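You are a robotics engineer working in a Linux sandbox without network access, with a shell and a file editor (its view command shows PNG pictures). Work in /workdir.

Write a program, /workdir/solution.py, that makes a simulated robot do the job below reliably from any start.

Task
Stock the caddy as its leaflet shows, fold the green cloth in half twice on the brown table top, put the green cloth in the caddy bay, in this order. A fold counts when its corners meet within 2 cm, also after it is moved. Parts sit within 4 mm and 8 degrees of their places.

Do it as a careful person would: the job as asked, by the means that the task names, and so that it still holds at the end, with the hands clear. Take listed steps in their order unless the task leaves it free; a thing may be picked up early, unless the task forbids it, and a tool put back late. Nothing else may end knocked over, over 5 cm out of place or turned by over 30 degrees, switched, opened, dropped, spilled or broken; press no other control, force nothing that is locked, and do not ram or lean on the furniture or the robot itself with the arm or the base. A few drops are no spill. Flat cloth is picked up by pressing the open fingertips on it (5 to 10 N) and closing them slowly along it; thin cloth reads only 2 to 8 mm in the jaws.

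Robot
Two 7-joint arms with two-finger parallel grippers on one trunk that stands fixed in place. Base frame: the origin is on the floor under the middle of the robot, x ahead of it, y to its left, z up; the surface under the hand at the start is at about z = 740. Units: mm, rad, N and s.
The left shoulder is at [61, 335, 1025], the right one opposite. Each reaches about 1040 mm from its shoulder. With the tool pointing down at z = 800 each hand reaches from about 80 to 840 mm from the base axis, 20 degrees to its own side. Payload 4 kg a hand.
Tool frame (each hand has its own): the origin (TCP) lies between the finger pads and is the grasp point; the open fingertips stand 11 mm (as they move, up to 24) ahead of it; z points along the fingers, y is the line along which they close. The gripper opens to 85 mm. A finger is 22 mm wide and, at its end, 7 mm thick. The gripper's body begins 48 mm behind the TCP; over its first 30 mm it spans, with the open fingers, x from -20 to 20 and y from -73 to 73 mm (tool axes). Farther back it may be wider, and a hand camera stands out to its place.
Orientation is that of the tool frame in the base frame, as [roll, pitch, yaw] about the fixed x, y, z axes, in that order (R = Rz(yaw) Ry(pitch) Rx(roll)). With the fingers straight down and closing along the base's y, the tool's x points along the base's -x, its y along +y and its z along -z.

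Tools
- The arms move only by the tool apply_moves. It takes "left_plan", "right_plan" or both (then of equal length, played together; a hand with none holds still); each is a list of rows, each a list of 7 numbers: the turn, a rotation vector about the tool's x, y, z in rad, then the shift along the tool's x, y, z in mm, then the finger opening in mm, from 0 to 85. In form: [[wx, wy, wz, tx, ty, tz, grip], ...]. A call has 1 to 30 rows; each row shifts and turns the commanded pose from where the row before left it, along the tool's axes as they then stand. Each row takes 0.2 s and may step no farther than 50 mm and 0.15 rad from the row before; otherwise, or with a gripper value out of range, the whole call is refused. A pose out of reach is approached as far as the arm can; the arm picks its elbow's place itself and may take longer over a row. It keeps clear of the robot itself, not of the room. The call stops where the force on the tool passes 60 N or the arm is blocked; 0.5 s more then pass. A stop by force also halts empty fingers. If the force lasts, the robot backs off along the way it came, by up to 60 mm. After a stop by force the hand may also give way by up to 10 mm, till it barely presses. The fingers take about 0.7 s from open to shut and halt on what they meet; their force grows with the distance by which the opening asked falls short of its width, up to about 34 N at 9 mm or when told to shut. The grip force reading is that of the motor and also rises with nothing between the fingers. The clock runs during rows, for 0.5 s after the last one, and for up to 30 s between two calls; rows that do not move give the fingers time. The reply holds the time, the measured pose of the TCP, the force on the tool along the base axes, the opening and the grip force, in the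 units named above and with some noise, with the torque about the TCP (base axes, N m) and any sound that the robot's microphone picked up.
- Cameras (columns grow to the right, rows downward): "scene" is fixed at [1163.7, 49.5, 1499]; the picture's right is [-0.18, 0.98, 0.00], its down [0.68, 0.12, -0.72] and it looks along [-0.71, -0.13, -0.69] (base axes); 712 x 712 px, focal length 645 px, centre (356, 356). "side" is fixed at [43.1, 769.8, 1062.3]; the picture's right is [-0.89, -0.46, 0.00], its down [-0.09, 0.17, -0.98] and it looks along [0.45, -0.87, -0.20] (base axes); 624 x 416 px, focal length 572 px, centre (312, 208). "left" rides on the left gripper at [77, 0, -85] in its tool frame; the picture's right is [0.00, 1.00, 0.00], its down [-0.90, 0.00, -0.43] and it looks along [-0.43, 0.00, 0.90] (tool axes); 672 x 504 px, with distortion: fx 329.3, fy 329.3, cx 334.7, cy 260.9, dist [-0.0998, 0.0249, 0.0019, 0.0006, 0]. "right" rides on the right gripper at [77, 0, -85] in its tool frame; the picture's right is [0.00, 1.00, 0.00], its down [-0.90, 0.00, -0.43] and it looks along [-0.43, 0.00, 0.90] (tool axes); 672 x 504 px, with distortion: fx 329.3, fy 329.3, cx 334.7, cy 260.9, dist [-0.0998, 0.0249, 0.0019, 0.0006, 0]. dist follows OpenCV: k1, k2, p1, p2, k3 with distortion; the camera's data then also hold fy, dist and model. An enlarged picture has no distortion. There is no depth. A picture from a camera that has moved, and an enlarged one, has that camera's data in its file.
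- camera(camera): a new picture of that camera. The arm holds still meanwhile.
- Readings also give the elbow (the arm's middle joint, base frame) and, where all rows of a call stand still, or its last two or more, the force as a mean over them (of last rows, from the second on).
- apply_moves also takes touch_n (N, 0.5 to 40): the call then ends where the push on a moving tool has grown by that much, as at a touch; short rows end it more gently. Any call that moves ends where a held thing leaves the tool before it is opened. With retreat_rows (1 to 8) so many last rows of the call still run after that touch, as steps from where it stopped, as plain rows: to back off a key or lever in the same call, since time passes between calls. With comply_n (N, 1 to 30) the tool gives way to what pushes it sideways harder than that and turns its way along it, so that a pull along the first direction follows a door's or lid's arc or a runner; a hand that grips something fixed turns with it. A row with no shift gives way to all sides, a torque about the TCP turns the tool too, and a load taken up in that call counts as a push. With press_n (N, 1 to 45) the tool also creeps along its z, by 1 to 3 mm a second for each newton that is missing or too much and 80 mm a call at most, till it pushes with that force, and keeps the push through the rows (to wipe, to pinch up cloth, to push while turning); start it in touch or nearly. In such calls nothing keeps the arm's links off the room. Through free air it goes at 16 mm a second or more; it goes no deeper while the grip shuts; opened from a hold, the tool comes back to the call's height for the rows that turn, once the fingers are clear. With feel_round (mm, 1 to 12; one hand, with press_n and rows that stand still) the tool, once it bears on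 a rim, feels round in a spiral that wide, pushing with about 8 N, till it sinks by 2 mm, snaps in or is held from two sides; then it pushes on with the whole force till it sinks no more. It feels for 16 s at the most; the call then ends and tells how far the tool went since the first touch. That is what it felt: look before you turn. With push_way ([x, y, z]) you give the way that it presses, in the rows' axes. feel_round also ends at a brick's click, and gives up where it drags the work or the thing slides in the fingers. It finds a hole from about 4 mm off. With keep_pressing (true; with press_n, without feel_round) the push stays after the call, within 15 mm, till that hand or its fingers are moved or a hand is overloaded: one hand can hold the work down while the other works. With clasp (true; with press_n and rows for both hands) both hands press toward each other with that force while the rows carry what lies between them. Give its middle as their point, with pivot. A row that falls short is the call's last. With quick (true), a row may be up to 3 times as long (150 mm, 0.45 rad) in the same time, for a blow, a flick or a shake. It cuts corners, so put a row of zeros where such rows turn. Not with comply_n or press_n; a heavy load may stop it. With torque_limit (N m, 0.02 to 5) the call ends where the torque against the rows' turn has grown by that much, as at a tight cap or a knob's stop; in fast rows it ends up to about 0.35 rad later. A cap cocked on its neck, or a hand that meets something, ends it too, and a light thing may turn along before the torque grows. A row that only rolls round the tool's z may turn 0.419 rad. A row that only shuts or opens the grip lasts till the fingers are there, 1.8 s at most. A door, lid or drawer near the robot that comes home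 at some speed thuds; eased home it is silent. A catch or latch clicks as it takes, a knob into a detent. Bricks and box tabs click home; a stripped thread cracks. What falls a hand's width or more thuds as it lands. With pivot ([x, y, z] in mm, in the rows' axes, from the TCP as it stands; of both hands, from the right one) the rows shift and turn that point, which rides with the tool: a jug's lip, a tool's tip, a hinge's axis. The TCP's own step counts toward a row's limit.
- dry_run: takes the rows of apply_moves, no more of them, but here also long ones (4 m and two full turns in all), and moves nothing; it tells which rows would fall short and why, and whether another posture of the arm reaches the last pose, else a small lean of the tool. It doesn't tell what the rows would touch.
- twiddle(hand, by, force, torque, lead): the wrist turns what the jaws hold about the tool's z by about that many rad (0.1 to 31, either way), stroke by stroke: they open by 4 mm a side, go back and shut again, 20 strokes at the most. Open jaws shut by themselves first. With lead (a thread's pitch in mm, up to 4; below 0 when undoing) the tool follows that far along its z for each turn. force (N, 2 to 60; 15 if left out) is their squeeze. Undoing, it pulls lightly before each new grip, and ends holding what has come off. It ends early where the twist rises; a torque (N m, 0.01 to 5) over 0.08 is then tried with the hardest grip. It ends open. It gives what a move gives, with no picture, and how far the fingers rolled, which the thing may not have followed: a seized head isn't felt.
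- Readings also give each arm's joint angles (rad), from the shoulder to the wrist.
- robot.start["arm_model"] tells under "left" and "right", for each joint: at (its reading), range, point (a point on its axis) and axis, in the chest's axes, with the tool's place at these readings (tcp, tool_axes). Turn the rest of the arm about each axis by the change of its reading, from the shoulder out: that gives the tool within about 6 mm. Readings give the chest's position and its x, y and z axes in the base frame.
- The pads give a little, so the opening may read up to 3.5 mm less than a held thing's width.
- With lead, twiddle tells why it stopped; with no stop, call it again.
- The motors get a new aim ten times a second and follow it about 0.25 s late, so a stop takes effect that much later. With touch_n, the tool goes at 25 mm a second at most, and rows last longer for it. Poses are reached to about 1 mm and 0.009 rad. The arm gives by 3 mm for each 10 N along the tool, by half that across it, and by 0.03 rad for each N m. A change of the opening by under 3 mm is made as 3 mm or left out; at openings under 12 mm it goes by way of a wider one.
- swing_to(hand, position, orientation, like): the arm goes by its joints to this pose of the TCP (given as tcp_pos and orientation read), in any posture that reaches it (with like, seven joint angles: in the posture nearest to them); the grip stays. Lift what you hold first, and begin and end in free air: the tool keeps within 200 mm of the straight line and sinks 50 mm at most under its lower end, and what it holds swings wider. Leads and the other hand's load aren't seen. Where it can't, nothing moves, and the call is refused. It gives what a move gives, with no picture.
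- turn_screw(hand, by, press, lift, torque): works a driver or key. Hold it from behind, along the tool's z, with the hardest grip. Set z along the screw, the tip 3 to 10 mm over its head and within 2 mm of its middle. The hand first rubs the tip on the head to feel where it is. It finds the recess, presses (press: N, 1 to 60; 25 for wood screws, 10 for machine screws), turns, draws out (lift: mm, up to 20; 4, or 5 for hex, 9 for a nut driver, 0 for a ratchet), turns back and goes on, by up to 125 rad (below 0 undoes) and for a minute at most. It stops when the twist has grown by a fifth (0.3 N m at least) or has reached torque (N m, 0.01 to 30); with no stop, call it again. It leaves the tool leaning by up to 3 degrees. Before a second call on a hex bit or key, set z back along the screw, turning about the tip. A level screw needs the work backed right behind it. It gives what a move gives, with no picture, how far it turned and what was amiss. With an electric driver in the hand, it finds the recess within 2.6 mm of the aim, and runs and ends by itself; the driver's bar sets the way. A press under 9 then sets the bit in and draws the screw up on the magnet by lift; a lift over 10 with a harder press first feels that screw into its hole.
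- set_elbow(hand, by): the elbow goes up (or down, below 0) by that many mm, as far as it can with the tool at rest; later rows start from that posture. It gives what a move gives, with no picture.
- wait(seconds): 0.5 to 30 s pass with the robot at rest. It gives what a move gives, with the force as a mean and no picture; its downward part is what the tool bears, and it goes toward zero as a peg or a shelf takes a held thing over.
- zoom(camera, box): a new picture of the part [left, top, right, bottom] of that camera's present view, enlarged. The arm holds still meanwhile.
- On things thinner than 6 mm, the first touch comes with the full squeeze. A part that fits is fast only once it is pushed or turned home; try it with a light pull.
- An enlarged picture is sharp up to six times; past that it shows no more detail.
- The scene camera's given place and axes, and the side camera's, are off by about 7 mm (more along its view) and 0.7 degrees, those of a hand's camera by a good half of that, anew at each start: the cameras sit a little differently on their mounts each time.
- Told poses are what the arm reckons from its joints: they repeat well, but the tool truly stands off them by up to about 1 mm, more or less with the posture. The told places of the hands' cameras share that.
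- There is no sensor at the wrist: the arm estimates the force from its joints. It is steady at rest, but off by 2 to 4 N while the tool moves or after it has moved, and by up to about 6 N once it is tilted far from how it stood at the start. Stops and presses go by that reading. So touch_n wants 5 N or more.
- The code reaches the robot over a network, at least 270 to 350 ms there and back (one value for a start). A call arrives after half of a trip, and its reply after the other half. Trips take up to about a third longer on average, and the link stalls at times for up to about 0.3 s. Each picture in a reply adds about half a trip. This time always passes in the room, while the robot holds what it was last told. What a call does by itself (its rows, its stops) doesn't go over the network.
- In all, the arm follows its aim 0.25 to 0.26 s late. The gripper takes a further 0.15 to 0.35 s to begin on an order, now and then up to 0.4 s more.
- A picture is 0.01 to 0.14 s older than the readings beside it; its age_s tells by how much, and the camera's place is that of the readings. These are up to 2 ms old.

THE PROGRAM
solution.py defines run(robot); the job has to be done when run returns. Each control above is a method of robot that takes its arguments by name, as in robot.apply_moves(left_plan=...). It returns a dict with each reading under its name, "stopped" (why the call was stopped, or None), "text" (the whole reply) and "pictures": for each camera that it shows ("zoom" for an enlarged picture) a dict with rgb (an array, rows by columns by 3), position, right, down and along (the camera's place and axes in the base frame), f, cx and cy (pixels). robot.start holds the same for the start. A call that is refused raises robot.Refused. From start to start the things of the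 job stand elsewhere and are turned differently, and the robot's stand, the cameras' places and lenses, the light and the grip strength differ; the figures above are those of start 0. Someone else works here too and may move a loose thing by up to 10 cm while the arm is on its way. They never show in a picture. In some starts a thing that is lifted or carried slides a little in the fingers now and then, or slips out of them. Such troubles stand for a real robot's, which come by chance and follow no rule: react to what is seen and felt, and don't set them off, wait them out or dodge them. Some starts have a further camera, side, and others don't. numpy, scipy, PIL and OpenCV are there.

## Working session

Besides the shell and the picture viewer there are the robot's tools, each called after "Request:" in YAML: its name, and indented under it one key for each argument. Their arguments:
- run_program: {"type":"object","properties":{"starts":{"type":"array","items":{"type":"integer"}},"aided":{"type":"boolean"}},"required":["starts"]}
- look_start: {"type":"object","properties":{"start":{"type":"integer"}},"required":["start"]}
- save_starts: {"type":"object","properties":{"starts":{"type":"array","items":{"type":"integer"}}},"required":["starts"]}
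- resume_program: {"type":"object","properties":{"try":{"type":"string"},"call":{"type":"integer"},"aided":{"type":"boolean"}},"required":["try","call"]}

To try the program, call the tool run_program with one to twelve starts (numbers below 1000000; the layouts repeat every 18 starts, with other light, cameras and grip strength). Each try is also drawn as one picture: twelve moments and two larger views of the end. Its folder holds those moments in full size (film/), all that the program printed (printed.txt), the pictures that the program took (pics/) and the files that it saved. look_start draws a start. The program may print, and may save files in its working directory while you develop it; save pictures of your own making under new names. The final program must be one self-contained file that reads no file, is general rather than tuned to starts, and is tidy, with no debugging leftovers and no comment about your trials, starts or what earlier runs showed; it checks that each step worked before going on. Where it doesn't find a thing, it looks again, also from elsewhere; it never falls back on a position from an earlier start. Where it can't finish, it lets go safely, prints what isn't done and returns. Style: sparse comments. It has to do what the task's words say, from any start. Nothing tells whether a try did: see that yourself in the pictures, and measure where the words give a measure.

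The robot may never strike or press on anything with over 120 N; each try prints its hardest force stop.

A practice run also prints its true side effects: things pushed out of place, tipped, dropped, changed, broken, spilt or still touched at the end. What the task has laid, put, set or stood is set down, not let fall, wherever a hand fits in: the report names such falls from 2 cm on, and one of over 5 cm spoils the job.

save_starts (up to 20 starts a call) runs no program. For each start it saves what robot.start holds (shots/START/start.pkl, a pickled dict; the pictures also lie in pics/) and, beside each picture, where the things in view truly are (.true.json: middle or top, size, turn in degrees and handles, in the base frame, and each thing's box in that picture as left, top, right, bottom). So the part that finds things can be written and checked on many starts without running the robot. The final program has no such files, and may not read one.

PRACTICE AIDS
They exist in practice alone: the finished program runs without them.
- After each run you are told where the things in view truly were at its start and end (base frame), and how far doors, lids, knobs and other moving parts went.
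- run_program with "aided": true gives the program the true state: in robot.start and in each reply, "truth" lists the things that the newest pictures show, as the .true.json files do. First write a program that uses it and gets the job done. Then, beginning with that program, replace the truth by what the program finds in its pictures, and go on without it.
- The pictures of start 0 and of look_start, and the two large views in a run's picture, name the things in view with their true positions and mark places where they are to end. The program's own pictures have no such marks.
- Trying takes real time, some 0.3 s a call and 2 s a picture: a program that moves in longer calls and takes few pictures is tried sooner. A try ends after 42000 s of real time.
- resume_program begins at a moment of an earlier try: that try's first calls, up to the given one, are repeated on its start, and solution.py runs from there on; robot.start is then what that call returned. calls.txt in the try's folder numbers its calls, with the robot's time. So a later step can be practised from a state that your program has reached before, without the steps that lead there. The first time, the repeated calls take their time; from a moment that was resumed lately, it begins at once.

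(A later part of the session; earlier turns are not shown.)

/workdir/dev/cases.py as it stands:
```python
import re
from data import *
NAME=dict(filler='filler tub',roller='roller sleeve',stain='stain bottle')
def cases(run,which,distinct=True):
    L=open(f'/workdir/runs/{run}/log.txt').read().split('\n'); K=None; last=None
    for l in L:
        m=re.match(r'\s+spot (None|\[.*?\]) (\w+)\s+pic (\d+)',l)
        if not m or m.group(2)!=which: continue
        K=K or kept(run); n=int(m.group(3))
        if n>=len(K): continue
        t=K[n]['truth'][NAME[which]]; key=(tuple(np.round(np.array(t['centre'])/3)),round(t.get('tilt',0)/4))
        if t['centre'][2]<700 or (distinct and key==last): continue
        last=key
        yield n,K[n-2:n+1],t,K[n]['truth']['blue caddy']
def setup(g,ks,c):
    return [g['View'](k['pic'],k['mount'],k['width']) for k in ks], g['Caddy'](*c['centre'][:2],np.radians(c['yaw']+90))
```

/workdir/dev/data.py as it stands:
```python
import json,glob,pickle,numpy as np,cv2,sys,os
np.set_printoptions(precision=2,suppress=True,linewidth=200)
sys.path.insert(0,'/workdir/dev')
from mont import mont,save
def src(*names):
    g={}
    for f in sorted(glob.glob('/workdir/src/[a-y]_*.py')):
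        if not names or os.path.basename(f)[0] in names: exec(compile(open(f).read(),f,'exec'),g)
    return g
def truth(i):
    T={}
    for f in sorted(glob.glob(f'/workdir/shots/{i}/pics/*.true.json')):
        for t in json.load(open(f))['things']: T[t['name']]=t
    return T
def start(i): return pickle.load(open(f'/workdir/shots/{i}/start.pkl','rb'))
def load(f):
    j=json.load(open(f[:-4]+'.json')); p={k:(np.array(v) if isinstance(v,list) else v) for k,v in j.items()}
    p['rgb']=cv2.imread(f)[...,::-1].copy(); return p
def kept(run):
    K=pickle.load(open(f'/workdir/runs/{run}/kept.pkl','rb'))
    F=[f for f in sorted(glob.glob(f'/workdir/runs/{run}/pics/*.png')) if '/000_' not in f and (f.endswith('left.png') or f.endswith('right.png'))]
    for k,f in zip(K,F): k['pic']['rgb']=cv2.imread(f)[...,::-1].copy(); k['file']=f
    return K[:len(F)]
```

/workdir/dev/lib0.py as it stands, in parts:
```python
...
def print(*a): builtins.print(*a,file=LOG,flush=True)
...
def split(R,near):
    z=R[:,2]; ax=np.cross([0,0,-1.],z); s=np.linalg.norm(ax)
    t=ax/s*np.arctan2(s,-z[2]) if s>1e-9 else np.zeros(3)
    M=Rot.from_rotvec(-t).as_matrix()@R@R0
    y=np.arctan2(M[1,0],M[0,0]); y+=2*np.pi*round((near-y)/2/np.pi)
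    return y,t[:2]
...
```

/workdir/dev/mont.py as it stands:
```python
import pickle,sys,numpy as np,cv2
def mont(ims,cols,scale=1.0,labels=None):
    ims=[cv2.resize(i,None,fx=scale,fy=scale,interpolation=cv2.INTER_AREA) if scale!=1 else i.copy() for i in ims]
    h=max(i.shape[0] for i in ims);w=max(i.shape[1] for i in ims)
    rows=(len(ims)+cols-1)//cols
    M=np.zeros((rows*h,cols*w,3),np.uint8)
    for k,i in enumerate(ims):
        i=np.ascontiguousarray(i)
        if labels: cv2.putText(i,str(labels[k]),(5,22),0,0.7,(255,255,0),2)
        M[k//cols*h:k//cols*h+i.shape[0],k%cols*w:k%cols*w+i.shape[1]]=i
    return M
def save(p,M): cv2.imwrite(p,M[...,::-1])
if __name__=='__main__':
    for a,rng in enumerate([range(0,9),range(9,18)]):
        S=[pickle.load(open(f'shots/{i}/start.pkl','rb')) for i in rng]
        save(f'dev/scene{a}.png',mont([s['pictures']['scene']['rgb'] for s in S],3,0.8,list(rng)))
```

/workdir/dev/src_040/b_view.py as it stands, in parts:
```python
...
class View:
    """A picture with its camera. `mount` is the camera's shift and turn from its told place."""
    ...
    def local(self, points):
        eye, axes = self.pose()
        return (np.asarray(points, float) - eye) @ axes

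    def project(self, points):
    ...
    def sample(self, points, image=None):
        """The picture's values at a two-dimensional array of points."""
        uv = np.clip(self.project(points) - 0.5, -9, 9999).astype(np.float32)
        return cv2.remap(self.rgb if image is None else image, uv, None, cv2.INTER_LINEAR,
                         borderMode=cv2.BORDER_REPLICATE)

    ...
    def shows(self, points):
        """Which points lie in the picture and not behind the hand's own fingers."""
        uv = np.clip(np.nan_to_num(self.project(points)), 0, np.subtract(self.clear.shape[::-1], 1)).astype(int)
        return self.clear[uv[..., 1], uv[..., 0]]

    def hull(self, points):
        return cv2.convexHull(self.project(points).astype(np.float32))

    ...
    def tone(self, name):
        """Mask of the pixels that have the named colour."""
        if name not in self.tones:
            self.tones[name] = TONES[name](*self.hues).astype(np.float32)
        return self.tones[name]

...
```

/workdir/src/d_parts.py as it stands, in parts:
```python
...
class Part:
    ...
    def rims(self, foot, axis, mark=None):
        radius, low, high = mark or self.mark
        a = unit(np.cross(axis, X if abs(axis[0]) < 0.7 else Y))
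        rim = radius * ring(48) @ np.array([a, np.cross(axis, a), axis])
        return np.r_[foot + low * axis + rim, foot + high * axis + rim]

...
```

```bash
cd /workdir/dev; cat t52.py; ls ../runs/041_start356/pics | sed -n 1,5p; ls ../runs/041_start356/pics | wc -l; cat ../src/b_view.py
```

```text
from data import *
items=[a.split(':') for a in sys.argv[2:]]
ims=[]; cache={}
g=src('a','b'); View=g['View']
name=dict(T='filler tub',S='roller sleeve',B='stain bottle')
for it in items:
    run=f'{sys.argv[1]}_start{it[0]}'
    if run not in cache: cache[run]=kept(run)
    for n in it[2].split(','):
        k=cache[run][int(n)]; v=View(k['pic'],k['mount']); t=k['truth'][name[it[1]]]
        c=np.array(t['centre']); u=v.project(c); r=75*v.focal[0]/v.local(c)[2]
        M=np.array([[110/r,0,110-u[0]*110/r],[0,110/r,110-u[1]*110/r]])
        im=cv2.warpAffine(k['pic']['rgb'][...,::-1].copy(),M,(220,220),flags=cv2.INTER_CUBIC)
        cv2.putText(im,f'{it[0]}/{n} t{t.get("tilt")}',(3,14),0,0.45,(0,255,255),1); ims.append(im)
while len(ims)%6: ims.append(np.zeros_like(ims[0]))
cv2.imwrite('/workdir/dev/a.png',np.vstack([np.hstack(ims[i:i+6]) for i in range(0,len(ims),6)]))
000_left.json
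000_left.png
000_right.json
000_right.png
000_scene.json
378
# ---------------------------------------------------------------- pictures

# Colours, told by log(red / green), log(blue / green) and the log of the brightness against the picture's median.
TONES = {
    'red': lambda a, b, light: (a + b > 0.24) & (a > 0.4),
    'yellow': lambda a, b, light: (2 * a + b < -0.08) & (a > -0.08) & (b < -0.22),
    'grey': lambda a, b, light: (b - a > -0.3) & (b - a < 0.2) & (b > -0.2) & (a > -0.13) & (light < 0.05),
    'blue': lambda a, b, light: (b - a > 0.27) & (b > 0.08),
    'green': lambda a, b, light: (a < -0.04) & (a + b < -0.17),
}
CONTRASTS = {'red': (1, -1.75, 0.75), 'yellow': (-0.6, 1.5, -1), 'grey': (-1, 0, 1), 'blue': (-1, 0, 1)}
MOUNT_SPREAD = np.array([3, 3, 7, 0.005, 0.005, 0.005])


class View:
    """A picture with its camera. `mount` is the camera's shift and turn from its told place."""

    def __init__(self, picture, mount=None, grip=None):
        self.rgb = picture['rgb'].astype(np.float32)
        self.told = np.array(picture['position'], float)
        self.axes = np.array([picture['right'], picture['down'], picture['along']], float).T
        self.focal = np.array([picture['f'], picture.get('fy', picture['f'])], float)
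        self.centre = np.array([picture['cx'], picture['cy']], float)
        self.lens = np.array(picture.get('dist', np.zeros(5)), float)
        self.mount = np.zeros(6) if mount is None else mount
        self.clear = np.pad(np.ones(np.subtract(self.rgb.shape[:2], 4), bool), 2)
        if grip is not None:
            self.clear &= ~self.fingers(grip)
        r, g, b = np.log(cv2.GaussianBlur(self.rgb, (0, 0), 0.8) + 4).transpose(2, 0, 1)
        self.hues, self.shades, self.tones = (r - g, b - g, g - np.median(g)), 40 * np.log(self.rgb + 10), {}

    def pose(self, mount=None):
        mount = self.mount if mount is None else mount
        return self.told + self.axes @ mount[:3], self.axes @ rotation(mount[3:])

    @property
    def eye(self):
        return self.pose()[0]

    def local(self, points):
        eye, axes = self.pose()
        return (np.asarray(points, float) - eye) @ axes

    def project(self, points):
        d = self.local(points)
        depth = np.maximum(d[..., 2], 1.0)
        x, y = d[..., 0] / depth, d[..., 1] / depth
        k1, k2, p1, p2, k3 = self.lens
        r = np.minimum(x * x + y * y, 3.0)
        x, y = x * k + 2 * p1 * x * y + p2 * (r + 2 * x * x), y * k + p1 * (r + 2 * y * y) + 2 * p2 * x * y
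        return np.stack([x, y], -1) * self.focal + self.centre

    def ray(self, pixel):
        """The point one unit ahead of the camera, in its frame, that this pixel shows."""
        matrix = np.array([[self.focal[0], 0, self.centre[0]], [0, self.focal[1], self.centre[1]], [0, 0, 1]])
        return np.append(cv2.undistortPoints(np.array([[pixel]], float), matrix, self.lens), 1.0)

    def sample(self, points, image=None):
        """The picture's values at a two-dimensional array of points."""
        uv = np.clip(self.project(points) - 0.5, -9, 9999).astype(np.float32)
        return cv2.remap(self.rgb if image is None else image, uv, None, cv2.INTER_LINEAR,
                         borderMode=cv2.BORDER_REPLICATE)

    def fingers(self, grip):
        """Mask of the pixels in which a hand camera sees the fingers, with some margin."""
        v, u = np.indices(self.rgb.shape[:2])
        right, down = (u - self.centre[0]) / self.focal[0], (v - self.centre[1]) / self.focal[1]
        right, down = (1 - self.lens[0] * (right ** 2 + down ** 2)) * np.array([right, down])
        inward, mask = np.maximum(0.902 * down + 0.431, 1e-6), False
        for gap in (64, 77, 90):
            y, z = abs(right) * gap / inward, (0.902 - 0.431 * down) * gap / inward - 85
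            outer = grip / 2 + np.interp(z, [-45, -38, -10, 10], [70, 44, 30, 19])
            mask = mask | (z < tip_reach(grip) + 3) & (y > grip / 2 - 4) & (y < outer)
        return mask

    def shows(self, points):
        """Which points lie in the picture and not behind the hand's own fingers."""
        uv = np.clip(np.nan_to_num(self.project(points)), 0, np.subtract(self.clear.shape[::-1], 1)).astype(int)
        return self.clear[uv[..., 1], uv[..., 0]]

    def hull(self, points):
        return cv2.convexHull(self.project(points).astype(np.float32))

    def hidden(self, points, covers):
        """Which points fall within the picture of one of these convex bodies, each given by points."""
        hulls = [self.hull(cover) for cover in covers if self.local(cover)[:, 2].min() > 40]
        return np.array([any(cv2.pointPolygonTest(hull, tuple(pixel), False) > 0 for hull in hulls)
                         for pixel in self.project(points)])

    def lift(self, local, z, mount=None):
        """Where the rays through points in the camera's frame meet the height z."""
        eye, axes = self.pose(mount)
        rays = local @ axes.T
        return eye + rays * ((z - eye[2]) / rays[..., 2])[..., None]

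    def tone(self, name):
        """Mask of the pixels that have the named colour."""
        if name not in self.tones:
            self.tones[name] = TONES[name](*self.hues).astype(np.float32)
        return self.tones[name]

    def contrast(self, name):
        """A grey picture in which the named colour is bright against what surrounds it."""
        return self.rgb @ np.array(CONTRASTS[name], np.float32)

    def edges(self, points, normals, image, reach, least):
        """Finds along each normal where a grey `image` falls, or a colour one changes, most steeply.

        Gives the hits and which of them are sound."""
        def fall(a, b):
            return a - b if image.ndim == 2 else np.linalg.norm(a - b, axis=-1)

        steps = np.linspace(-reach, reach, 41)
        line = points[:, None] + steps[:, None] * normals[:, None]
        values = cv2.GaussianBlur(self.sample(line, image), (9, 1), 1.6)
        slope = fall(values[:, :-2], values[:, 2:])
        best = np.clip(np.argmax(slope, 1), 1, 37)
        rows = np.arange(len(points))
        before, peak, after = (slope[rows, best + k] for k in (-1, 0, 1))
        nudge = np.clip((after - before) / (2 * np.maximum(2 * peak - before - after, 1e-6)), -1, 1)
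        hits = points + ((best + nudge - 19) * reach / 20)[:, None] * normals
        drop = fall(values[rows, np.maximum(best - 7, 0)], values[rows, np.minimum(best + 9, 40)])
        return hits, (drop > least) & (best > 1) & (best < 37) & self.shows(hits)


def grid(low, high, pitch, z):
    """Points of a level grid, indexed [x, y]."""
    x, y = np.meshgrid(np.arange(low[0], high[0], pitch), np.arange(low[1], high[1], pitch), indexing='ij')
    return np.stack([x, y, np.full(x.shape, float(z))], -1)
```

```bash
cd /workdir/dev; python3 t52.py 041 356:S:76,77,79,80,81,82,92,94,95,98,99,100,101,106,114,119,127,132
```

```text
(no output)
```

View /workdir/dev/a.png

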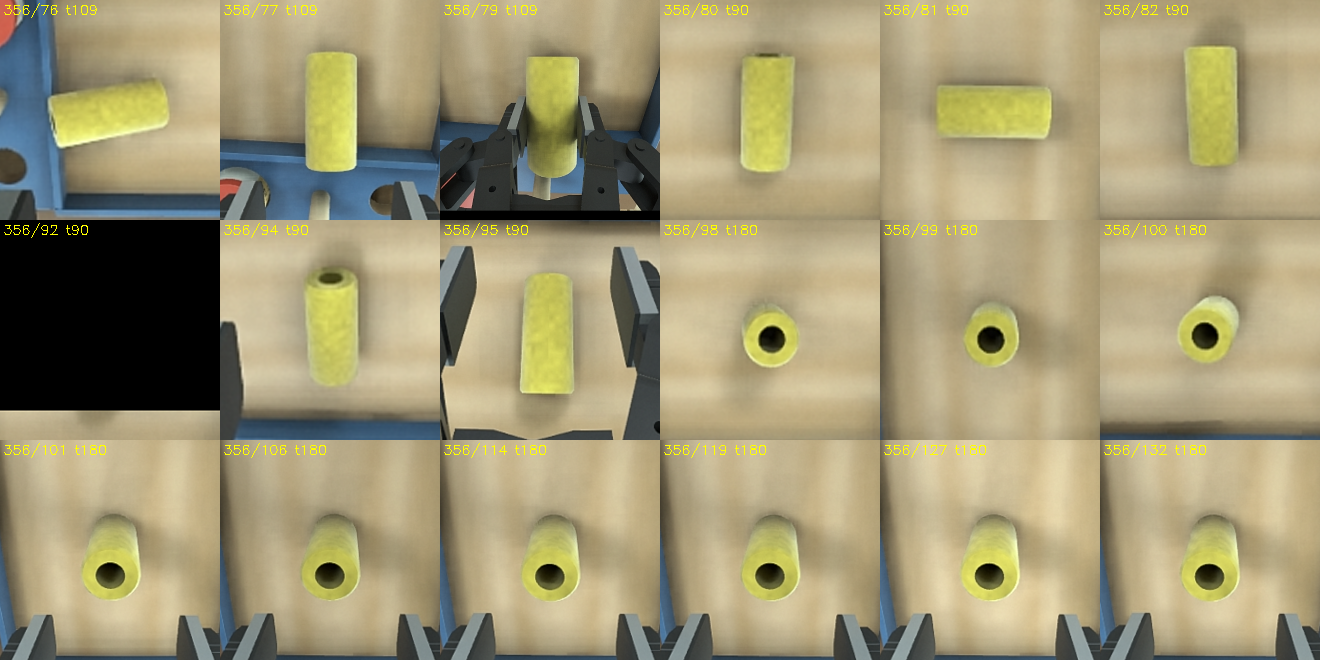

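```bash
cd /workdir/dev; cat data.py; cat > t59.py <<'E'
from data import *
g=src('a','b'); View=g['View']
K=kept(sys.argv[1]); ims=[]
for n in sys.argv[2].split(','):
    k=K[int(n)]; v=View(k['pic'],k['mount'])
    im=k['pic']['rgb'][...,::-1].copy(); m=v.tone('yellow')>0
    im2=im.copy(); im2[m]=(255,0,255)
    a,b,l=v.hues
    c=np.array(k['truth']['roller sleeve']['centre']); u=v.project(c).astype(int)
    print(n,'median a,b',np.median(a).round(3),np.median(b).round(3))
    ims.append(np.vstack([cv2.resize(x,(448,336)) for x in (im,im2)]))
cv2.imwrite('a.png',np.hstack(ims))
E
python3 t59.py 041_start356 80,100,101
```

```text
import json,glob,pickle,numpy as np,cv2,sys,os
np.set_printoptions(precision=2,suppress=True,linewidth=200)
sys.path.insert(0,'/workdir/dev')
from mont import mont,save
def src(*names):
    g={}
    for f in sorted(glob.glob('/workdir/src/[a-y]_*.py')):
        if not names or os.path.basename(f)[0] in names: exec(compile(open(f).read(),f,'exec'),g)
    return g
def truth(i):
    T={}
    for f in sorted(glob.glob(f'/workdir/shots/{i}/pics/*.true.json')):
        for t in json.load(open(f))['things']: T[t['name']]=t
    return T
def start(i): return pickle.load(open(f'/workdir/shots/{i}/start.pkl','rb'))
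def load(f):
    j=json.load(open(f[:-4]+'.json')); p={k:(np.array(v) if isinstance(v,list) else v) for k,v in j.items()}
    p['rgb']=cv2.imread(f)[...,::-1].copy(); return p
def kept(run):
    K=pickle.load(open(f'/workdir/runs/{run}/kept.pkl','rb'))
    F=[f for f in sorted(glob.glob(f'/workdir/runs/{run}/pics/*.png')) if '/000_' not in f and (f.endswith('left.png') or f.endswith('right.png'))]
    for k,f in zip(K,F): k['pic']['rgb']=cv2.imread(f)[...,::-1].copy(); k['file']=f
    return K[:len(F)]
80 median a,b 0.016 -0.158
100 median a,b -0.014 -0.129
101 median a,b 0.052 -0.194
```

View /workdir/dev/a.png

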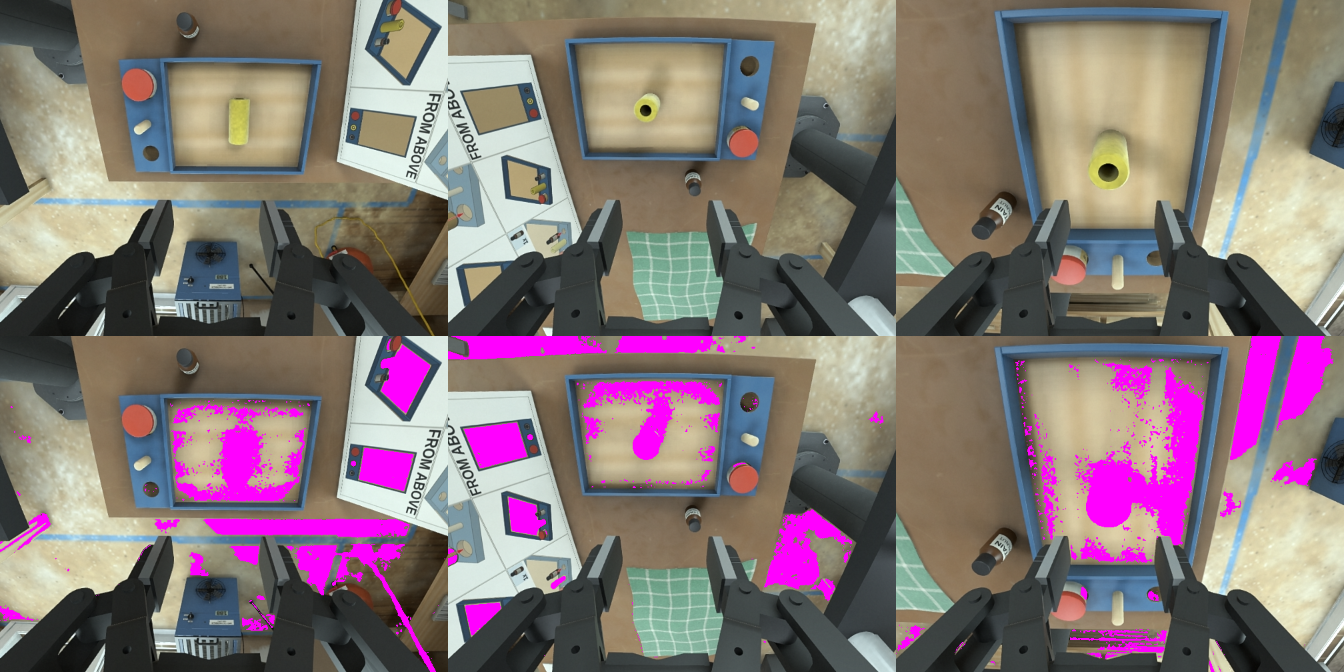

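```bash
cd /workdir/dev; cat > t60.py <<'E'
from data import *
g=src('a','b','c','d'); View=g['View']; Z=g['Z']
part=g['leaflet_parts']()[1]
out={}
for run in sorted(glob.glob('/workdir/runs/04[01]_start*')):
    name=os.path.basename(run); K=kept(name); S=[];W=[];T=[]
    for k in K[:60:2]:
        t=k['truth']
        if 'roller sleeve' not in t: continue
        v=View(k['pic'],k['mount'],85); s=t['roller sleeve']
        if s.get('tilt',0) not in (0,180): continue
        foot=np.array(s['centre'])-38*Z
        if not v.shows(foot+38*Z) or v.local(foot)[2]<50: continue
        shape=v.hull(part.rims(foot,Z))[:,0]
        m=cv2.fillConvexPoly(np.zeros(v.clear.shape,np.uint8),shape.astype(np.int32),1); m=cv2.erode(m,np.ones((3,3)))>0; m&=v.clear
        a,b,l=v.hues
        S.append(np.c_[a[m],b[m],l[m]])
        ck=[x for x in t if 'caddy' in x and 'bay' not in x]
        bay=[x for x in t if 'bay' in x]
        if not W: print(list(t)) if name.endswith('342') else None
        if bay:
            c=np.array(t[bay[0]].get('centre',t[bay[0]].get('top'))); P=g['grid'](c[:2]-60,c[:2]+60,3,746)
            ok=v.shows(P)
            W.append(np.stack([v.sample(P,x)[ok] for x in (a,b,l)],1))
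    out[name]=(np.concatenate(S),np.concatenate(W) if W else None)
    s,w=out[name]
    f=lambda x:2*x[:,0]+x[:,1]
    print(name,'S',np.percentile(f(s),[10,50,75,90]),'a',np.median(s[:,0]).round(2),'b',np.median(s[:,1]).round(2),'W',w is not None and (np.percentile(f(w),[2,10,50]),np.median(w[:,0]).round(2),np.median(w[:,1]).round(2)))
pickle.dump(out,open('t60.pkl','wb'))
E
OMP_NUM_THREADS=1 python3 t60.py
```

```text
['blue caddy', 'filler tub', 'roller sleeve', 'stain bottle', 'green cloth', 'brown table top', 'caddy bay', 'leaflet']
040_start342 S [-0.56 -0.43 -0.28 -0.18] a 0.1 b -0.63 W (array([0.1 , 0.11, 0.12]), np.float32(0.16), np.float32(-0.2))
040_start343 S [-0.6  -0.46 -0.3  -0.16] a 0.11 b -0.67 W (array([0.07, 0.08, 0.09]), np.float32(0.18), np.float32(-0.26))
040_start344 S [-0.57 -0.41 -0.25 -0.12] a 0.19 b -0.78 W (array([0.04, 0.13, 0.16]), np.float32(0.24), np.float32(-0.31))
040_start345 S [-0.62 -0.47 -0.34 -0.21] a 0.12 b -0.73 W (array([-0.08, -0.02,  0.11]), np.float32(0.19), np.float32(-0.28))
040_start346 S [-0.8  -0.61 -0.48 -0.35] a 0.06 b -0.73 W (array([-0.06, -0.05, -0.04]), np.float32(0.11), np.float32(-0.26))
040_start347 S [-0.65 -0.52 -0.38 -0.26] a 0.04 b -0.6 W (array([-0.16, -0.12, -0.  ]), np.float32(0.09), np.float32(-0.19))
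040_start348 S [-0.61 -0.5  -0.33 -0.19] a 0.11 b -0.71 W (array([0.03, 0.04, 0.05]), np.float32(0.17), np.float32(-0.27))
040_start349 S [-0.63 -0.49 -0.34 -0.22] a 0.09 b -0.65 W (array([-0.08,  0.05,  0.07]), np.float32(0.15), np.float32(-0.23))
040_start350 S [-0.65 -0.51 -0.35 -0.22] a 0.12 b -0.76 W (array([0.03, 0.04, 0.05]), np.float32(0.19), np.float32(-0.33))
040_start351 S [-0.64 -0.52 -0.39 -0.26] a 0.09 b -0.7 W (array([0.02, 0.03, 0.05]), np.float32(0.16), np.float32(-0.27))
040_start352 S [-0.64 -0.49 -0.34 -0.21] a 0.11 b -0.73 W (array([-0.1 ,  0.06,  0.08]), np.float32(0.18), np.float32(-0.27))
040_start353 S [-0.65 -0.52 -0.37 -0.25] a 0.09 b -0.7 W (array([-0.02, -0.02,  0.  ]), np.float32(0.14), np.float32(-0.27))
041_start354 S [-0.57 -0.45 -0.3  -0.17] a 0.1 b -0.65 W (array([-0.4 ,  0.09,  0.12]), np.float32(0.18), np.float32(-0.23))
041_start355 S [-0.67 -0.54 -0.38 -0.25] a 0.1 b -0.75 W (array([0.02, 0.03, 0.04]), np.float32(0.16), np.float32(-0.28))
041_start356 S [-0.76 -0.62 -0.49 -0.37] a 0.01 b -0.64 W (array([-0.17, -0.09, -0.07]), np.float32(0.08), np.float32(-0.22))
041_start357 S [-0.63 -0.51 -0.35 -0.21] a 0.08 b -0.66 W (array([-0.05,  0.07,  0.09]), np.float32(0.16), np.float32(-0.22))
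041_start358 S [-0.61 -0.45 -0.27 -0.08] a 0.1 b -0.65 W (array([0.05, 0.06, 0.07]), np.float32(0.17), np.float32(-0.26))
041_start359 S [-0.63 -0.5  -0.38 -0.26] a 0.06 b -0.62 W (array([-0.16, -0.07,  0.03]), np.float32(0.13), np.float32(-0.23))
041_start360 S [-0.69 -0.55 -0.4  -0.27] a 0.12 b -0.79 W (array([-0.01, -0.  ,  0.01]), np.float32(0.17), np.float32(-0.33))
041_start361 S [-0.63 -0.48 -0.31 -0.19] a 0.12 b -0.72 W (array([0.03, 0.05, 0.07]), np.float32(0.19), np.float32(-0.31))
041_start362 S [-0.63 -0.48 -0.32 -0.2 ] a 0.12 b -0.72 W (array([-0.01,  0.07,  0.09]), np.float32(0.19), np.float32(-0.29))
041_start363 S [-0.71 -0.59 -0.43 -0.29] a 0.07 b -0.73 W (array([-0.1 , -0.07, -0.02]), np.float32(0.12), np.float32(-0.25))
```

```bash
cd /workdir/dev; ls ../shots | wc -l; cat > t61.py <<'E'
from data import *
g=src('a','b','c','d'); View=g['View']; Z=g['Z']
part=g['leaflet_parts']()[1]
TH=(-0.08,-0.14,-0.18,-0.22,-0.26)
def ev(v,foot,axis=Z):
    r=[]
    for th in TH:
        a,b,l=v.hues; v.tones['yellow']=((2*a+b<th)&(a>-0.08)&(b<-0.22)).astype(np.float32)
        r.append(g['evidence'](v,part,foot,axis))
    return r
R=[]
for d in sorted(glob.glob('/workdir/shots/*')):
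    i=os.path.basename(d); s=start(i); t=truth(i)['roller sleeve']; foot=np.array(t['centre'])-38*Z
    for cam in ('right','left'):
        v=View(s['pictures'][cam],None,85)
        if v.shows(foot+38*Z) and v.shows(foot) and v.shows(foot+76*Z): R.append([int(i)]+ev(v,foot))
R=np.array(R); print(len(R)); print(np.percentile(R[:,1:],[0,2,5,25,50],axis=0)); print(R[np.argsort(R[:,4])[:6]])
R=[]
for run in sorted(glob.glob('/workdir/runs/04[01]_start*')):
    name=os.path.basename(run); K=kept(name)
    for n,k in list(enumerate(K))[::2]:
        s=k['truth'].get('roller sleeve')
        if not s or s.get('tilt',0) not in (0,180): continue
        foot=np.array(s['centre'])-38*Z
        if not 735<foot[2]<750: continue
        v=View(k['pic'],k['mount'],85)
        if v.shows(foot+38*Z) and v.shows(foot) and v.shows(foot+76*Z): R.append([int(name[-3:]),n,foot[2]]+ev(v,foot))
R=np.array(R); 
for sel in (R[:,2]<743,R[:,2]>743):
    Q=R[sel]; print(len(Q)); print(np.percentile(Q[:,3:],[0,2,5,25,50],axis=0)); print(Q[np.argsort(Q[:,6])[:8]])
E
OMP_NUM_THREADS=1 python3 t61.py
```

```text
36
34
[[0.38 0.41 0.43 0.44 0.44]
 [0.44 0.46 0.46 0.46 0.45]
 [0.54 0.54 0.55 0.54 0.51]
 [0.7  0.7  0.69 0.68 0.66]
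 [0.8  0.8  0.78 0.74 0.71]]
[[35.    0.38  0.41  0.43  0.44  0.44]
 [33.    0.47  0.48  0.48  0.47  0.45]
 [17.    0.62  0.61  0.6   0.57  0.54]
 [ 5.    0.57  0.58  0.58  0.57  0.54]
 [ 5.    0.59  0.6   0.59  0.58  0.56]
 [15.    0.64  0.65  0.65  0.66  0.65]]
356
[[0.37 0.34 0.31 0.26 0.21]
 [0.54 0.56 0.57 0.55 0.54]
 [0.63 0.64 0.64 0.64 0.63]
 [0.86 0.84 0.81 0.78 0.75]
 [0.91 0.9  0.87 0.84 0.8 ]]
[[357.    32.   740.     0.37   0.34   0.31   0.26   0.21]
 [357.    60.   740.     0.43   0.41   0.38   0.35   0.31]
 [350.     2.   740.     0.47   0.45   0.44   0.44   0.43]
 [343.     0.   740.     0.55   0.53   0.51   0.49   0.48]
 [348.     2.   740.     0.54   0.55   0.54   0.53   0.51]
 [347.     0.   740.     0.49   0.51   0.52   0.53   0.51]
 [354.     2.   740.     0.54   0.56   0.57   0.54   0.5 ]
 [354.     0.   740.     0.62   0.6    0.58   0.55   0.54]]
67
[[-0.08  0.    0.    0.    0.  ]
 [-0.01  0.65  0.67  0.69  0.69]
 [ 0.16  0.67  0.7   0.71  0.72]
 [ 0.26  0.81  0.81  0.79  0.78]
 [ 0.62  0.85  0.85  0.83  0.81]]
[[356.   164.   746.     0.     0.     0.     0.     0.  ]
 [348.   116.   746.     0.67   0.67   0.68   0.69   0.7 ]
 [346.   124.   746.     0.61   0.65   0.67   0.69   0.72]
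 [359.    82.   746.     0.74   0.73   0.72   0.7    0.68]
 [360.    70.   746.     0.58   0.66   0.7    0.72   0.73]
 [353.   104.   746.     0.62   0.68   0.71   0.73   0.74]
 [352.    84.   746.     0.84   0.81   0.79   0.76   0.74]
 [356.   114.   746.     0.19   0.73   0.75   0.77   0.76]]
```

```bash
cd /workdir; sed -i "s/(2 \* a + b < -0.08) \& (a > -0.08)/(2 * a + b < -0.18) \& (a > -0.08)/" src/b_view.py; grep -n "'yellow': lambda" src/b_view.py; grep -v "roller\|stain " runs/041_start363/log.txt | cut -c1-150 | sed -n 1,75p
```

```text
6:    'yellow': lambda a, b, light: (2 * a + b < -0.18) & (a > -0.08) & (b < -0.22),
    flat filler [0. 0. 1.] 0.95 1.9
   spot [0. 0. 1.] filler pic 2 err [-0.3  0.8  0. ] tilt 0 t 27.0
  grasp merit 60
   measure 1.00 0.97 filler pic 3 err [ 0.8 -0.4  0. ] tilt 0 t 33.7
   measure 0.97 0.98 filler pic 4 err [ 0.9 -0.4  0. ] tilt 0 t 35.6
grip filler tub 48.1 19.5 tilt 0.0 yaw 3.67
   measure 1.00 0.99 filler pic 5 err [ 1. -1.  0.] tilt 0 t 42.2
  route 9 9 47 48 48 48 48 48 48 48 48
DROP row 28 of 30 left 31
TRIAL filler tub 0 dropped
  caddy [ 0.3 -0.4  0. ]
    lean filler 0 0 None
   spot None filler pic 8 err None tilt 67 t 63.6
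  caddy [0.2 0.3 0. ]
    lean filler 0 0.0 [ 0.8 -0.5  0.3]
   spot None filler pic 11 err None tilt 67 t 76.2
  caddy [0.  0.2 0. ]
    flat filler [ 0.9 -0.4  0. ] 0.5 1.5
    lean filler 0.93 1.42 [ 0.8 -0.4  0.4]
   spot [ 0.8 -0.4  0.4] filler pic 14 err [-0.2 -0.2  1.7] tilt 67 t 88.8
LANDED filler tub [-127.7   61.4  778. ] tilt 67 pic 14
  grasp merit 17
   measure 0.97 0.75 filler pic 15 err [-0.   0.1  1.7] tilt 67 t 96.8
   measure 0.50 0.52 filler pic 16 err [-1.1  0.3  1.7] tilt 67 t 98.8
grip filler tub 48.5 19.2 tilt 0.0 yaw -0.49
   measure 0.00 0.36 filler pic 17 err [-1.  -0.4  1.7] tilt 67 t 106.1
  route 57 57 57 56 56 55 54 52 51 50 48
STOP stopped in row 7 (right hand): the force on the tool changed by as much as was asked; the commanded pose now lies on the row's line, as far along
  caddy [0.1 0.4 0. ]
    flat filler [-0. -1.  0.] 0.57 1.4
   spot [-0. -1.  0.] filler pic 20 err [0.1 0.2 0.5] tilt 88 t 129.0
  grasp merit 34
   measure 0.98 0.86 filler pic 21 err [ 0.3 -0.1  0.5] tilt 88 t 137.9
   measure 0.97 0.91 filler pic 22 err [0.7 0.2 0.5] tilt 88 t 139.8
grip filler tub 48.5 19.3 tilt 0.95 yaw -1.57
   measure 0.00 0.62 filler pic 23 err [-0.5 -0.8  0.5] tilt 88 t 146.7
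  route 52 55 58 60 60 60 60 59 58 55 51
STOP stopped in row 7 (right hand): the force on the tool changed by as much as was asked; the commanded pose now lies on the row's line, as far along
  caddy [-0.   0.1  0. ]
    flat filler [0. 0. 1.] 0.91 1.91
   spot [0. 0. 1.] filler pic 26 err [0.7 0.  0. ] tilt 0 t 171.5
  grasp merit 60
   measure 1.00 0.93 filler pic 27 err [ 0.8 -0.6  0. ] tilt 0 t 177.3
   measure 1.00 0.95 filler pic 28 err [ 0.9 -1.   0. ] tilt 0 t 179.3
grip filler tub 48.5 18.8 tilt 0.0 yaw 3.14
   measure 1.00 0.86 filler pic 29 err [ 0.5 -1.   0. ] tilt 0 t 185.2
  route 48 48 48 48 48 48 48 48 48 48 48
  in hand [-0.4 -0.  -0. ] [-0.4  0.3 -0. ] 1.0 48.5
   held filler pic 30 err [ 1.  -0.9  0.5] tilt 0 t 191.4
  caddy [0.1 0.3 0. ]
  down False [-0.3  0.1 -0.1] [-0.3 -1.7  1. ]
  caddy [0.3 0.1 0. ]
   sits 0.97 [-0.9 -0.1  0.1] filler pic 31 err [ 0.6 -0.9  0. ] tilt 0 t 197.9
RESULT ok filler tub 171 0
  grasp merit 54
   measure 0.98 0.96 filler pic 32 err [ 0.4 -0.8  0. ] tilt 0 t 208.1
   measure 0.98 0.98 filler pic 33 err [ 0.2 -0.7  0. ] tilt 0 t 210.1
grip filler tub 48.8 19.2 tilt -0.15 yaw 0.79
   measure 1.00 0.99 filler pic 34 err [0.7 0.4 0. ] tilt 0 t 216.7
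  route 49 49 50 50 50 50 50 50 46 10 10
  route 10 11 48 50 51 51 51 51 50 50 49
DROP row 26 of 30 left 60
TRIAL filler tub 1 dropped
  caddy [-0.8 -0.4  0. ]
    lean filler 0 0 None
   spot None filler pic 37 err None tilt 180 t 245.5
  caddy [ 0.2 -0.2  0. ]
    lean filler 0 0 None
   spot None filler pic 40 err None tilt 180 t 259.1
  caddy [-0.1  0.2  0. ]
    lean filler 0 0 None
   spot None filler pic 43 err None tilt 180 t 272.0
  caddy None
  caddy [-0.1 -0.3  0. ]
    lean filler 0 0 None
```

```bash
cd /workdir/dev; cat t57.py; (OMP_NUM_THREADS=1 timeout 550 python3 t57.py roller 041 | tail -25)
```

```text
from cases import *
from multiprocessing import Pool
import time
which=sys.argv[1]; RUNS=sorted(glob.glob(f'/workdir/runs/{sys.argv[2]}_*'))
def work(run):
    run=os.path.basename(run)
    g=src('a','b','c','d'); LOG=[]; g['note']=lambda *a:LOG.append(' '.join(str(x) for x in a[2:])); out=[]
    part={p.name:p for p in g['leaflet_parts']()}[NAME[which]]; K=kept(run)
    for n,ks,t,c in cases(run,which):
        if n==2: ks=[dict(k,mount=K[3]['mount']) for k in ks]
        views,caddy=setup(g,ks,c); LOG.clear(); t0=time.time()
        p=g['spot_part'](views,part,caddy)
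        out.append(dict(run=run,n=n,t=t,c=c,pose=p,log=list(LOG),time=time.time()-t0,own=caddy.own(np.array(t['centre'])),h=part.height,vis=sum(bool(v.shows(np.array(t['centre']))) for v in views)))
    return out
if __name__=='__main__':
    with Pool(2) as p: R=sum(p.map(work,RUNS,1),[])
    pickle.dump(R,open(f'/workdir/dev/t57_{which}.pkl','wb')); ok=0
    for r in R:
        p=r['pose']; tt=r['t'].get('tilt',0)
        if p is None: e=(99,99)
        else:
            tilt=np.degrees(np.arccos(np.clip(p[1][2],-1,1)))
            if which=='roller': tilt,tt=min(tilt,180-tilt),min(tt,180-tt)
            e=np.linalg.norm(p[0]+p[1]*r['h']/2-r['t']['centre']),abs(tilt-tt)
        if e[0]<(9 if r['n']==2 else 6) and e[1]<12 or p is None and r['vis']<2: ok+=1
        else: print(r['run'][-3:],r['n'],tt,r['own'].astype(int),'vis',r['vis'],'%.0f/%.0f'%e,' | '.join(r['log']).replace('  ',' '))
    print(which,ok,len(R),'max time',round(max(r['time'] for r in R),1))
358 2 0 [165 240 778] vis 2 99/99 [0. 0. 1.] 0.28 0.56 | 0 0 None
359 66 90 [ 26 -21 763] vis 1 11/25 [ 0.77 -0.64 0. ] 0.31 0.63 | 0 1.06 [-0.56 0.71 0.43]
roller 34 36 max time 7.2
```

```bash
cd /workdir/dev; sed -n 1,8p ../runs/041_start358/log.txt; python3 t52.py 041 358:S:0,1,2 357:S:32,60 ; cp a.png b.png; python3 t59.py 041_start358 0,1,2; python3 -c "
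import cv2,numpy as np
a=cv2.imread('a.png');b=cv2.imread('b.png');b=np.pad(b,((0,0),(0,a.shape[1]-b.shape[1]),(0,0)));cv2.imwrite('a.png',np.vstack([a,b]))"
```

```text
    flat filler [0. 0. 1.] 0.97 1.97
    flat roller [0. 0. 1.] 0.3 0.57
    lean roller 0 0 None
    flat stain  [0. 0. 1.] 0.86 1.62
   spot [0. 0. 1.] filler pic 2 err [-0.   0.5  0. ] tilt 0 t 26.7
   spot None roller pic 2 err None tilt 0 t 26.7
   spot [0. 0. 1.] stain  pic 2 err [2.6 0.1 0. ] tilt 0 t 26.7
  grasp merit 60
0 median a,b 0.035 -0.169
1 median a,b 0.075 -0.195
2 median a,b 0.084 -0.16
```

View /workdir/dev/a.png

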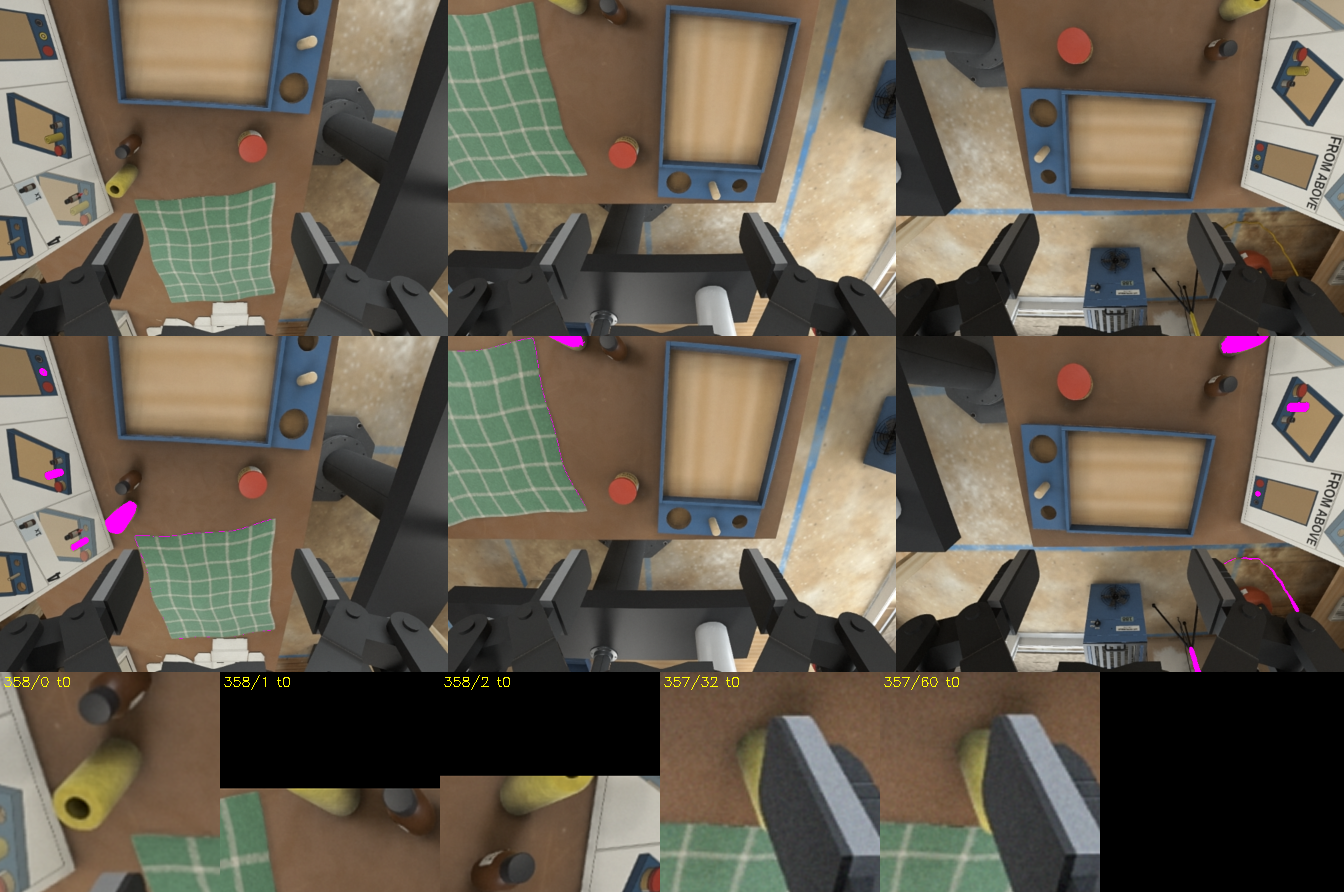

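```bash
cd /workdir; cat src/h_main.py src/e_arm.py
```

```text
def run(robot):
    rig = Rig(robot)
    stocking = Stocking(rig)
    folding = Folding(rig, stocking)
    steps = {'find the caddy': stocking.survey,
             **{f'seat the {part.name}': partial(stocking.stock, part) for part in stocking.parts},
             'fold the cloth once': folding.first_fold, 'fold it again': folding.second_fold,
             'lay it in the bay': folding.stow}
    for number, step in enumerate(steps.values()):
        note('STEP', list(steps)[number], 't', rig.reading['time_s'], 'wall', round(time.time() - T0))  #dev
        try:
            step()
        except Exception as failure:
            import traceback; note('ERR', repr(failure), traceback.format_exc()); rig.fixed_views()  #dev
            print(f'Stopped, because {failure}. Not done: {", ".join(list(steps)[number:])}.')
            break
    try:
        rig.withdraw()
    except Failed as failure:
        print(f'The hands could not be parked, because {failure}.')
# ---------------------------------------------------------------- the arms

DOWN = np.diag([-1.0, 1.0, -1.0])
LEVEL = np.zeros(3)
CRUISE = 895.0


def attitude(yaw, lean=LEVEL):
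    """Tool axes: fingers down, turned by yaw, then tipped so that the hand's body leans along `lean` (rad)."""
    return rotation(np.cross(Z, lean)) @ rotation(yaw * Z) @ DOWN


def yaw_and_lean(axes):
    flat = at(-axes[:, 2], 0)
    lean = flat / max(np.linalg.norm(flat), 1e-9) * np.arctan2(np.linalg.norm(flat), -axes[2, 2])
    return angle_of((rotation(-np.cross(Z, lean)) @ axes @ DOWN)[:, 0]), lean


class Arm:
    """One arm. A pose is [x, y, z, yaw, lean (3), grip]; waypoints are dicts that change some of it."""
    WRIST, NEAREST, REACH = 310.0, 270.0, 716.0

    def __init__(self, rig, name):
        self.rig, self.name = rig, name
        self.model = rig.robot.start['arm_model'][name]
        self.chest = np.array(rig.reading['chest position'], float)
        self.shoulder = self.joints(self.model['at'])[2][1] + self.chest
        self.home = np.array([380, np.sign(self.shoulder[1]) * 480, 1020])
        self.mount, self.grip = np.zeros(6), 85.0

    def read(self, key):
        return np.array(self.rig.reading[f'{self.name}_{key}'], float)

    @property
    def position(self):
        return self.read('tcp_pos')

    @property
    def axes(self):
        return Rotation.from_euler('xyz', self.read('orientation')).as_matrix()

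    @property
    def width(self):
        return float(self.read('grip_width'))

    def to_wrist(self, position, lean=LEVEL):
        return position - self.WRIST * attitude(0, lean)[:, 2] - self.shoulder

    def roll(self, position, yaw, lean=LEVEL):
        """The yaw counted from the arm's own plane. The last joint cannot pass 0."""
        return (yaw - angle_of(self.to_wrist(position, lean))) % (2 * np.pi)

    def reaches(self, position, yaw, lean=LEVEL):
        return (self.NEAREST < np.linalg.norm(self.to_wrist(position, lean)) < self.REACH
                and 0.5 < self.roll(position, yaw, lean) < 2 * np.pi - 0.5)

    def pulled_in(self, position, lean=LEVEL):
        """The nearest place at this height that is well within reach."""
        wrist = self.to_wrist(position, lean)
        room = np.sqrt((self.REACH - 10) ** 2 - wrist[2] ** 2)
        return position - unit(at(wrist, 0)) * max(0, np.hypot(*wrist[:2]) - room)

    def pose(self):
        yaw, lean = yaw_and_lean(self.axes)
        return self.changed(np.r_[self.position, yaw, lean, self.grip], dict(yaw=yaw))

    def changed(self, pose, waypoint):
        """A `yaw` is reached the way round that the last joint allows, `axes` the shortest way."""
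        yaw, lean, grip = waypoint.get('yaw', pose[3]), waypoint.get('lean', pose[4:7]), waypoint.get('grip', pose[7])
        if 'axes' in waypoint:
            yaw, lean = yaw_and_lean(waypoint['axes'])
        position = np.array(waypoint.get('to', pose[:3]), float) + waypoint.get('by', 0)
        if 'tip' in waypoint:
            position = waypoint['tip'] - attitude(yaw, lean)[:, 2] * tip_reach(grip)
        position[2] = waypoint.get('z', position[2])
        if 'yaw' in waypoint:
            return np.r_[position, angle_of(self.to_wrist(position, lean)) + self.roll(position, yaw, lean), lean, grip]
        return np.r_[position, pose[3] + wrap(yaw - pose[3]), lean, grip]

    def go(self, *waypoints, **options):
        return self.rig.go({self: waypoints}, **options)

    def joints(self, angles):
        """Tool place and axes, and the joints' points and axes, from the chest."""
        turn, shift, points, axes = np.eye(3), np.zeros(3), [], []
        for point, axis, change in zip(self.model['point'], self.model['axis'], np.subtract(angles, self.model['at'])):
            point, axis = np.array(point), unit(np.array(axis))
            points.append(turn @ point + shift)
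            axes.append(turn @ axis)
            step = rotation(axis * change)
            shift, turn = turn @ (point - step @ point) + shift, turn @ step
        return (turn @ self.model['tcp'] + shift, turn @ np.array(self.model['tool_axes']).T,
                np.array(points), np.array(axes))

    def swing(self, position):
        """Goes there with the elbow straight up, the posture that `roll` and `reaches` reckon with."""
        goal = attitude(np.pi + np.sign(self.read('joint angles')[6]) * np.pi / 2)
        angles = np.array([np.sign(self.model['axis'][0][2]) * angle_of(self.to_wrist(position)), 0.7, 0, 1.4, 0, 1, 0])
        for _ in range(80):
            tcp, tool, points, axes = self.joints(angles)
            miss = np.r_[(position - self.chest - tcp) / 300, Rotation.from_matrix(goal @ tool.T).as_rotvec()]
            jacobian = np.r_[np.cross(axes, tcp - points).T / 300, axes.T] * [1, 1, 0, 1, 1, 1, 1]
            step = jacobian.T @ np.linalg.solve(jacobian @ jacobian.T + 1e-3 * np.eye(6), miss)
            angles += step / max(1, abs(step).max() / 0.4)
        self.rig.call('swing_to', hand=self.name, position=position.tolist(), like=wrap(angles).tolist(),
                      orientation=Rotation.from_matrix(goal).as_euler('xyz').tolist())

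    def look(self):
        picture = self.rig.robot.camera(camera=self.name)['pictures'][self.name]
        keep(self, picture)  #dev
        return View(picture, self.mount, self.width)

    def vantage(self, target, yaw, height):
        """Where the TCP goes for the camera to see the target from that high, clear of the fingers."""
        return self.pulled_in(at(target, TABLE + height - 85) + heading(yaw) * (77 - 0.2 * height))

    def fly(self, position, yaw, lean=LEVEL, **more):
        """Goes there over everything that stands on the table."""
        here, height = self.pose(), max(position[2], CRUISE)
        self.go(dict(to=self.pulled_in(at(here, max(here[2], CRUISE)), here[4:7])),
                dict(to=self.pulled_in(at(position, height), lean), yaw=yaw, lean=lean, **more), dict(to=position))

    def look_at(self, target, yaw, height):
        position = self.vantage(target, yaw, height)
        roll = self.roll(position, yaw)
        self.fly(position, yaw + np.clip(roll, 0.55, 2 * np.pi - 0.55) - roll)
        return self.look()

    def park(self):
        self.fly(self.home, np.pi, grip=85)

    def withdraw(self):
        """Lowers what the hand still holds until it is borne, lets go, backs off and parks."""
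        if self.width > self.grip + 1.2 and self.position[2] > 800:
            self.go(dict(z=TABLE + 30), touch_n=8, step=10)
        if self.position[2] < CRUISE:
            lean = self.pose()[4:7]
            self.rig.play({self: [[0] * 6 + [min(self.width + 25, 85)]] * 4})
            with suppress(Mishap):
                self.go(dict(by=-40 * self.axes[:, 2], lean=0.8 * lean), dict(by=60 * Z, lean=0.6 * lean), step=20)
        if np.linalg.norm(self.position - self.home) > 20:
            self.park()


class Rig:
    def __init__(self, robot):
        self.robot, self.reading = robot, robot.start
        self.left, self.right = Arm(self, 'left'), Arm(self, 'right')

    def start_views(self):
        mounts = {arm.name: arm.mount for arm in (self.left, self.right)}
        return [View(picture, mounts.get(name), 85 if name in mounts else None)
                for name, picture in self.robot.start['pictures'].items()]

    def fixed_views(self):
        """New pictures of the cameras that stand in the room."""
        return [View(self.robot.camera(camera=name)['pictures'][name])
                for name in self.robot.start['pictures'] if name not in HANDS]

    def withdraw(self):
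        self.left.withdraw()
        self.right.withdraw()

    def call(self, control, **arguments):
        try:
            self.reading = getattr(self.robot, control)(**arguments)
        except self.robot.Refused as refusal:
            raise Failed(f'{control} was refused: {refusal}') from None
        if self.reading['stopped']: note('STOP', self.reading['stopped'])  #dev
        return self.reading['stopped']

    def play(self, plans, **options):
        for arm, rows in plans.items():
            arm.grip = rows[-1][6]
        return self.call('apply_moves', **{f'{arm.name}_plan': np.array(rows, float).tolist()
                                           for arm, rows in plans.items()}, **options)

    def go(self, paths, step=45, turn=0.14, rest=0, **options):
        """Moves the arms together through their waypoints. With touch_n, tells whether a touch ended it."""
        poses = {arm: [arm.pose()] for arm in paths}
        for waypoints in zip(*paths.values()):
            legs = {arm: (poses[arm][-1], arm.changed(poses[arm][-1], w)) for arm, w in zip(paths, waypoints)}
            count = int(max(max(np.linalg.norm((b - a)[:3]) / step, np.linalg.norm((b - a)[3:7]) / turn)
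                            for a, b in legs.values())) + 1
            for arm, (a, b) in legs.items():
                poses[arm] += [np.r_[p[:7], b[7]] for p in np.linspace(a, b, count + 1)[1:]]
        rows = {}
        for arm, path in poses.items():
            path += path[-1:] * rest
            frames = [attitude(p[3], p[4:7]) for p in path]
            rows[arm] = [[*Rotation.from_matrix(f.T @ g).as_rotvec(), *f.T @ (q - p)[:3], q[7]]
                         for p, q, f, g in zip(path, path[1:], frames, frames[1:])]
        for first in range(0, len(path) - 1, 30):
            stopped = self.play({arm: rows[arm][first:first + 30] for arm in rows}, **options)
            if stopped and 'touch_n' in options:
                return True
            if stopped:
                raise Mishap(f'a move was stopped: {stopped}')
            for arm, path in poses.items():
                goal = path[min(first + 30, len(path) - 1)]
                turned = Rotation.from_matrix(arm.axes.T @ attitude(goal[3], goal[4:7])).magnitude()
                if np.linalg.norm(arm.position - goal[:3]) > 15 or turned > 0.1:
                    note('SHORT', goal, self.reading['text'])  #dev
                    raise Mishap(f'the {arm.name} hand fell short of a pose')
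        return False
```

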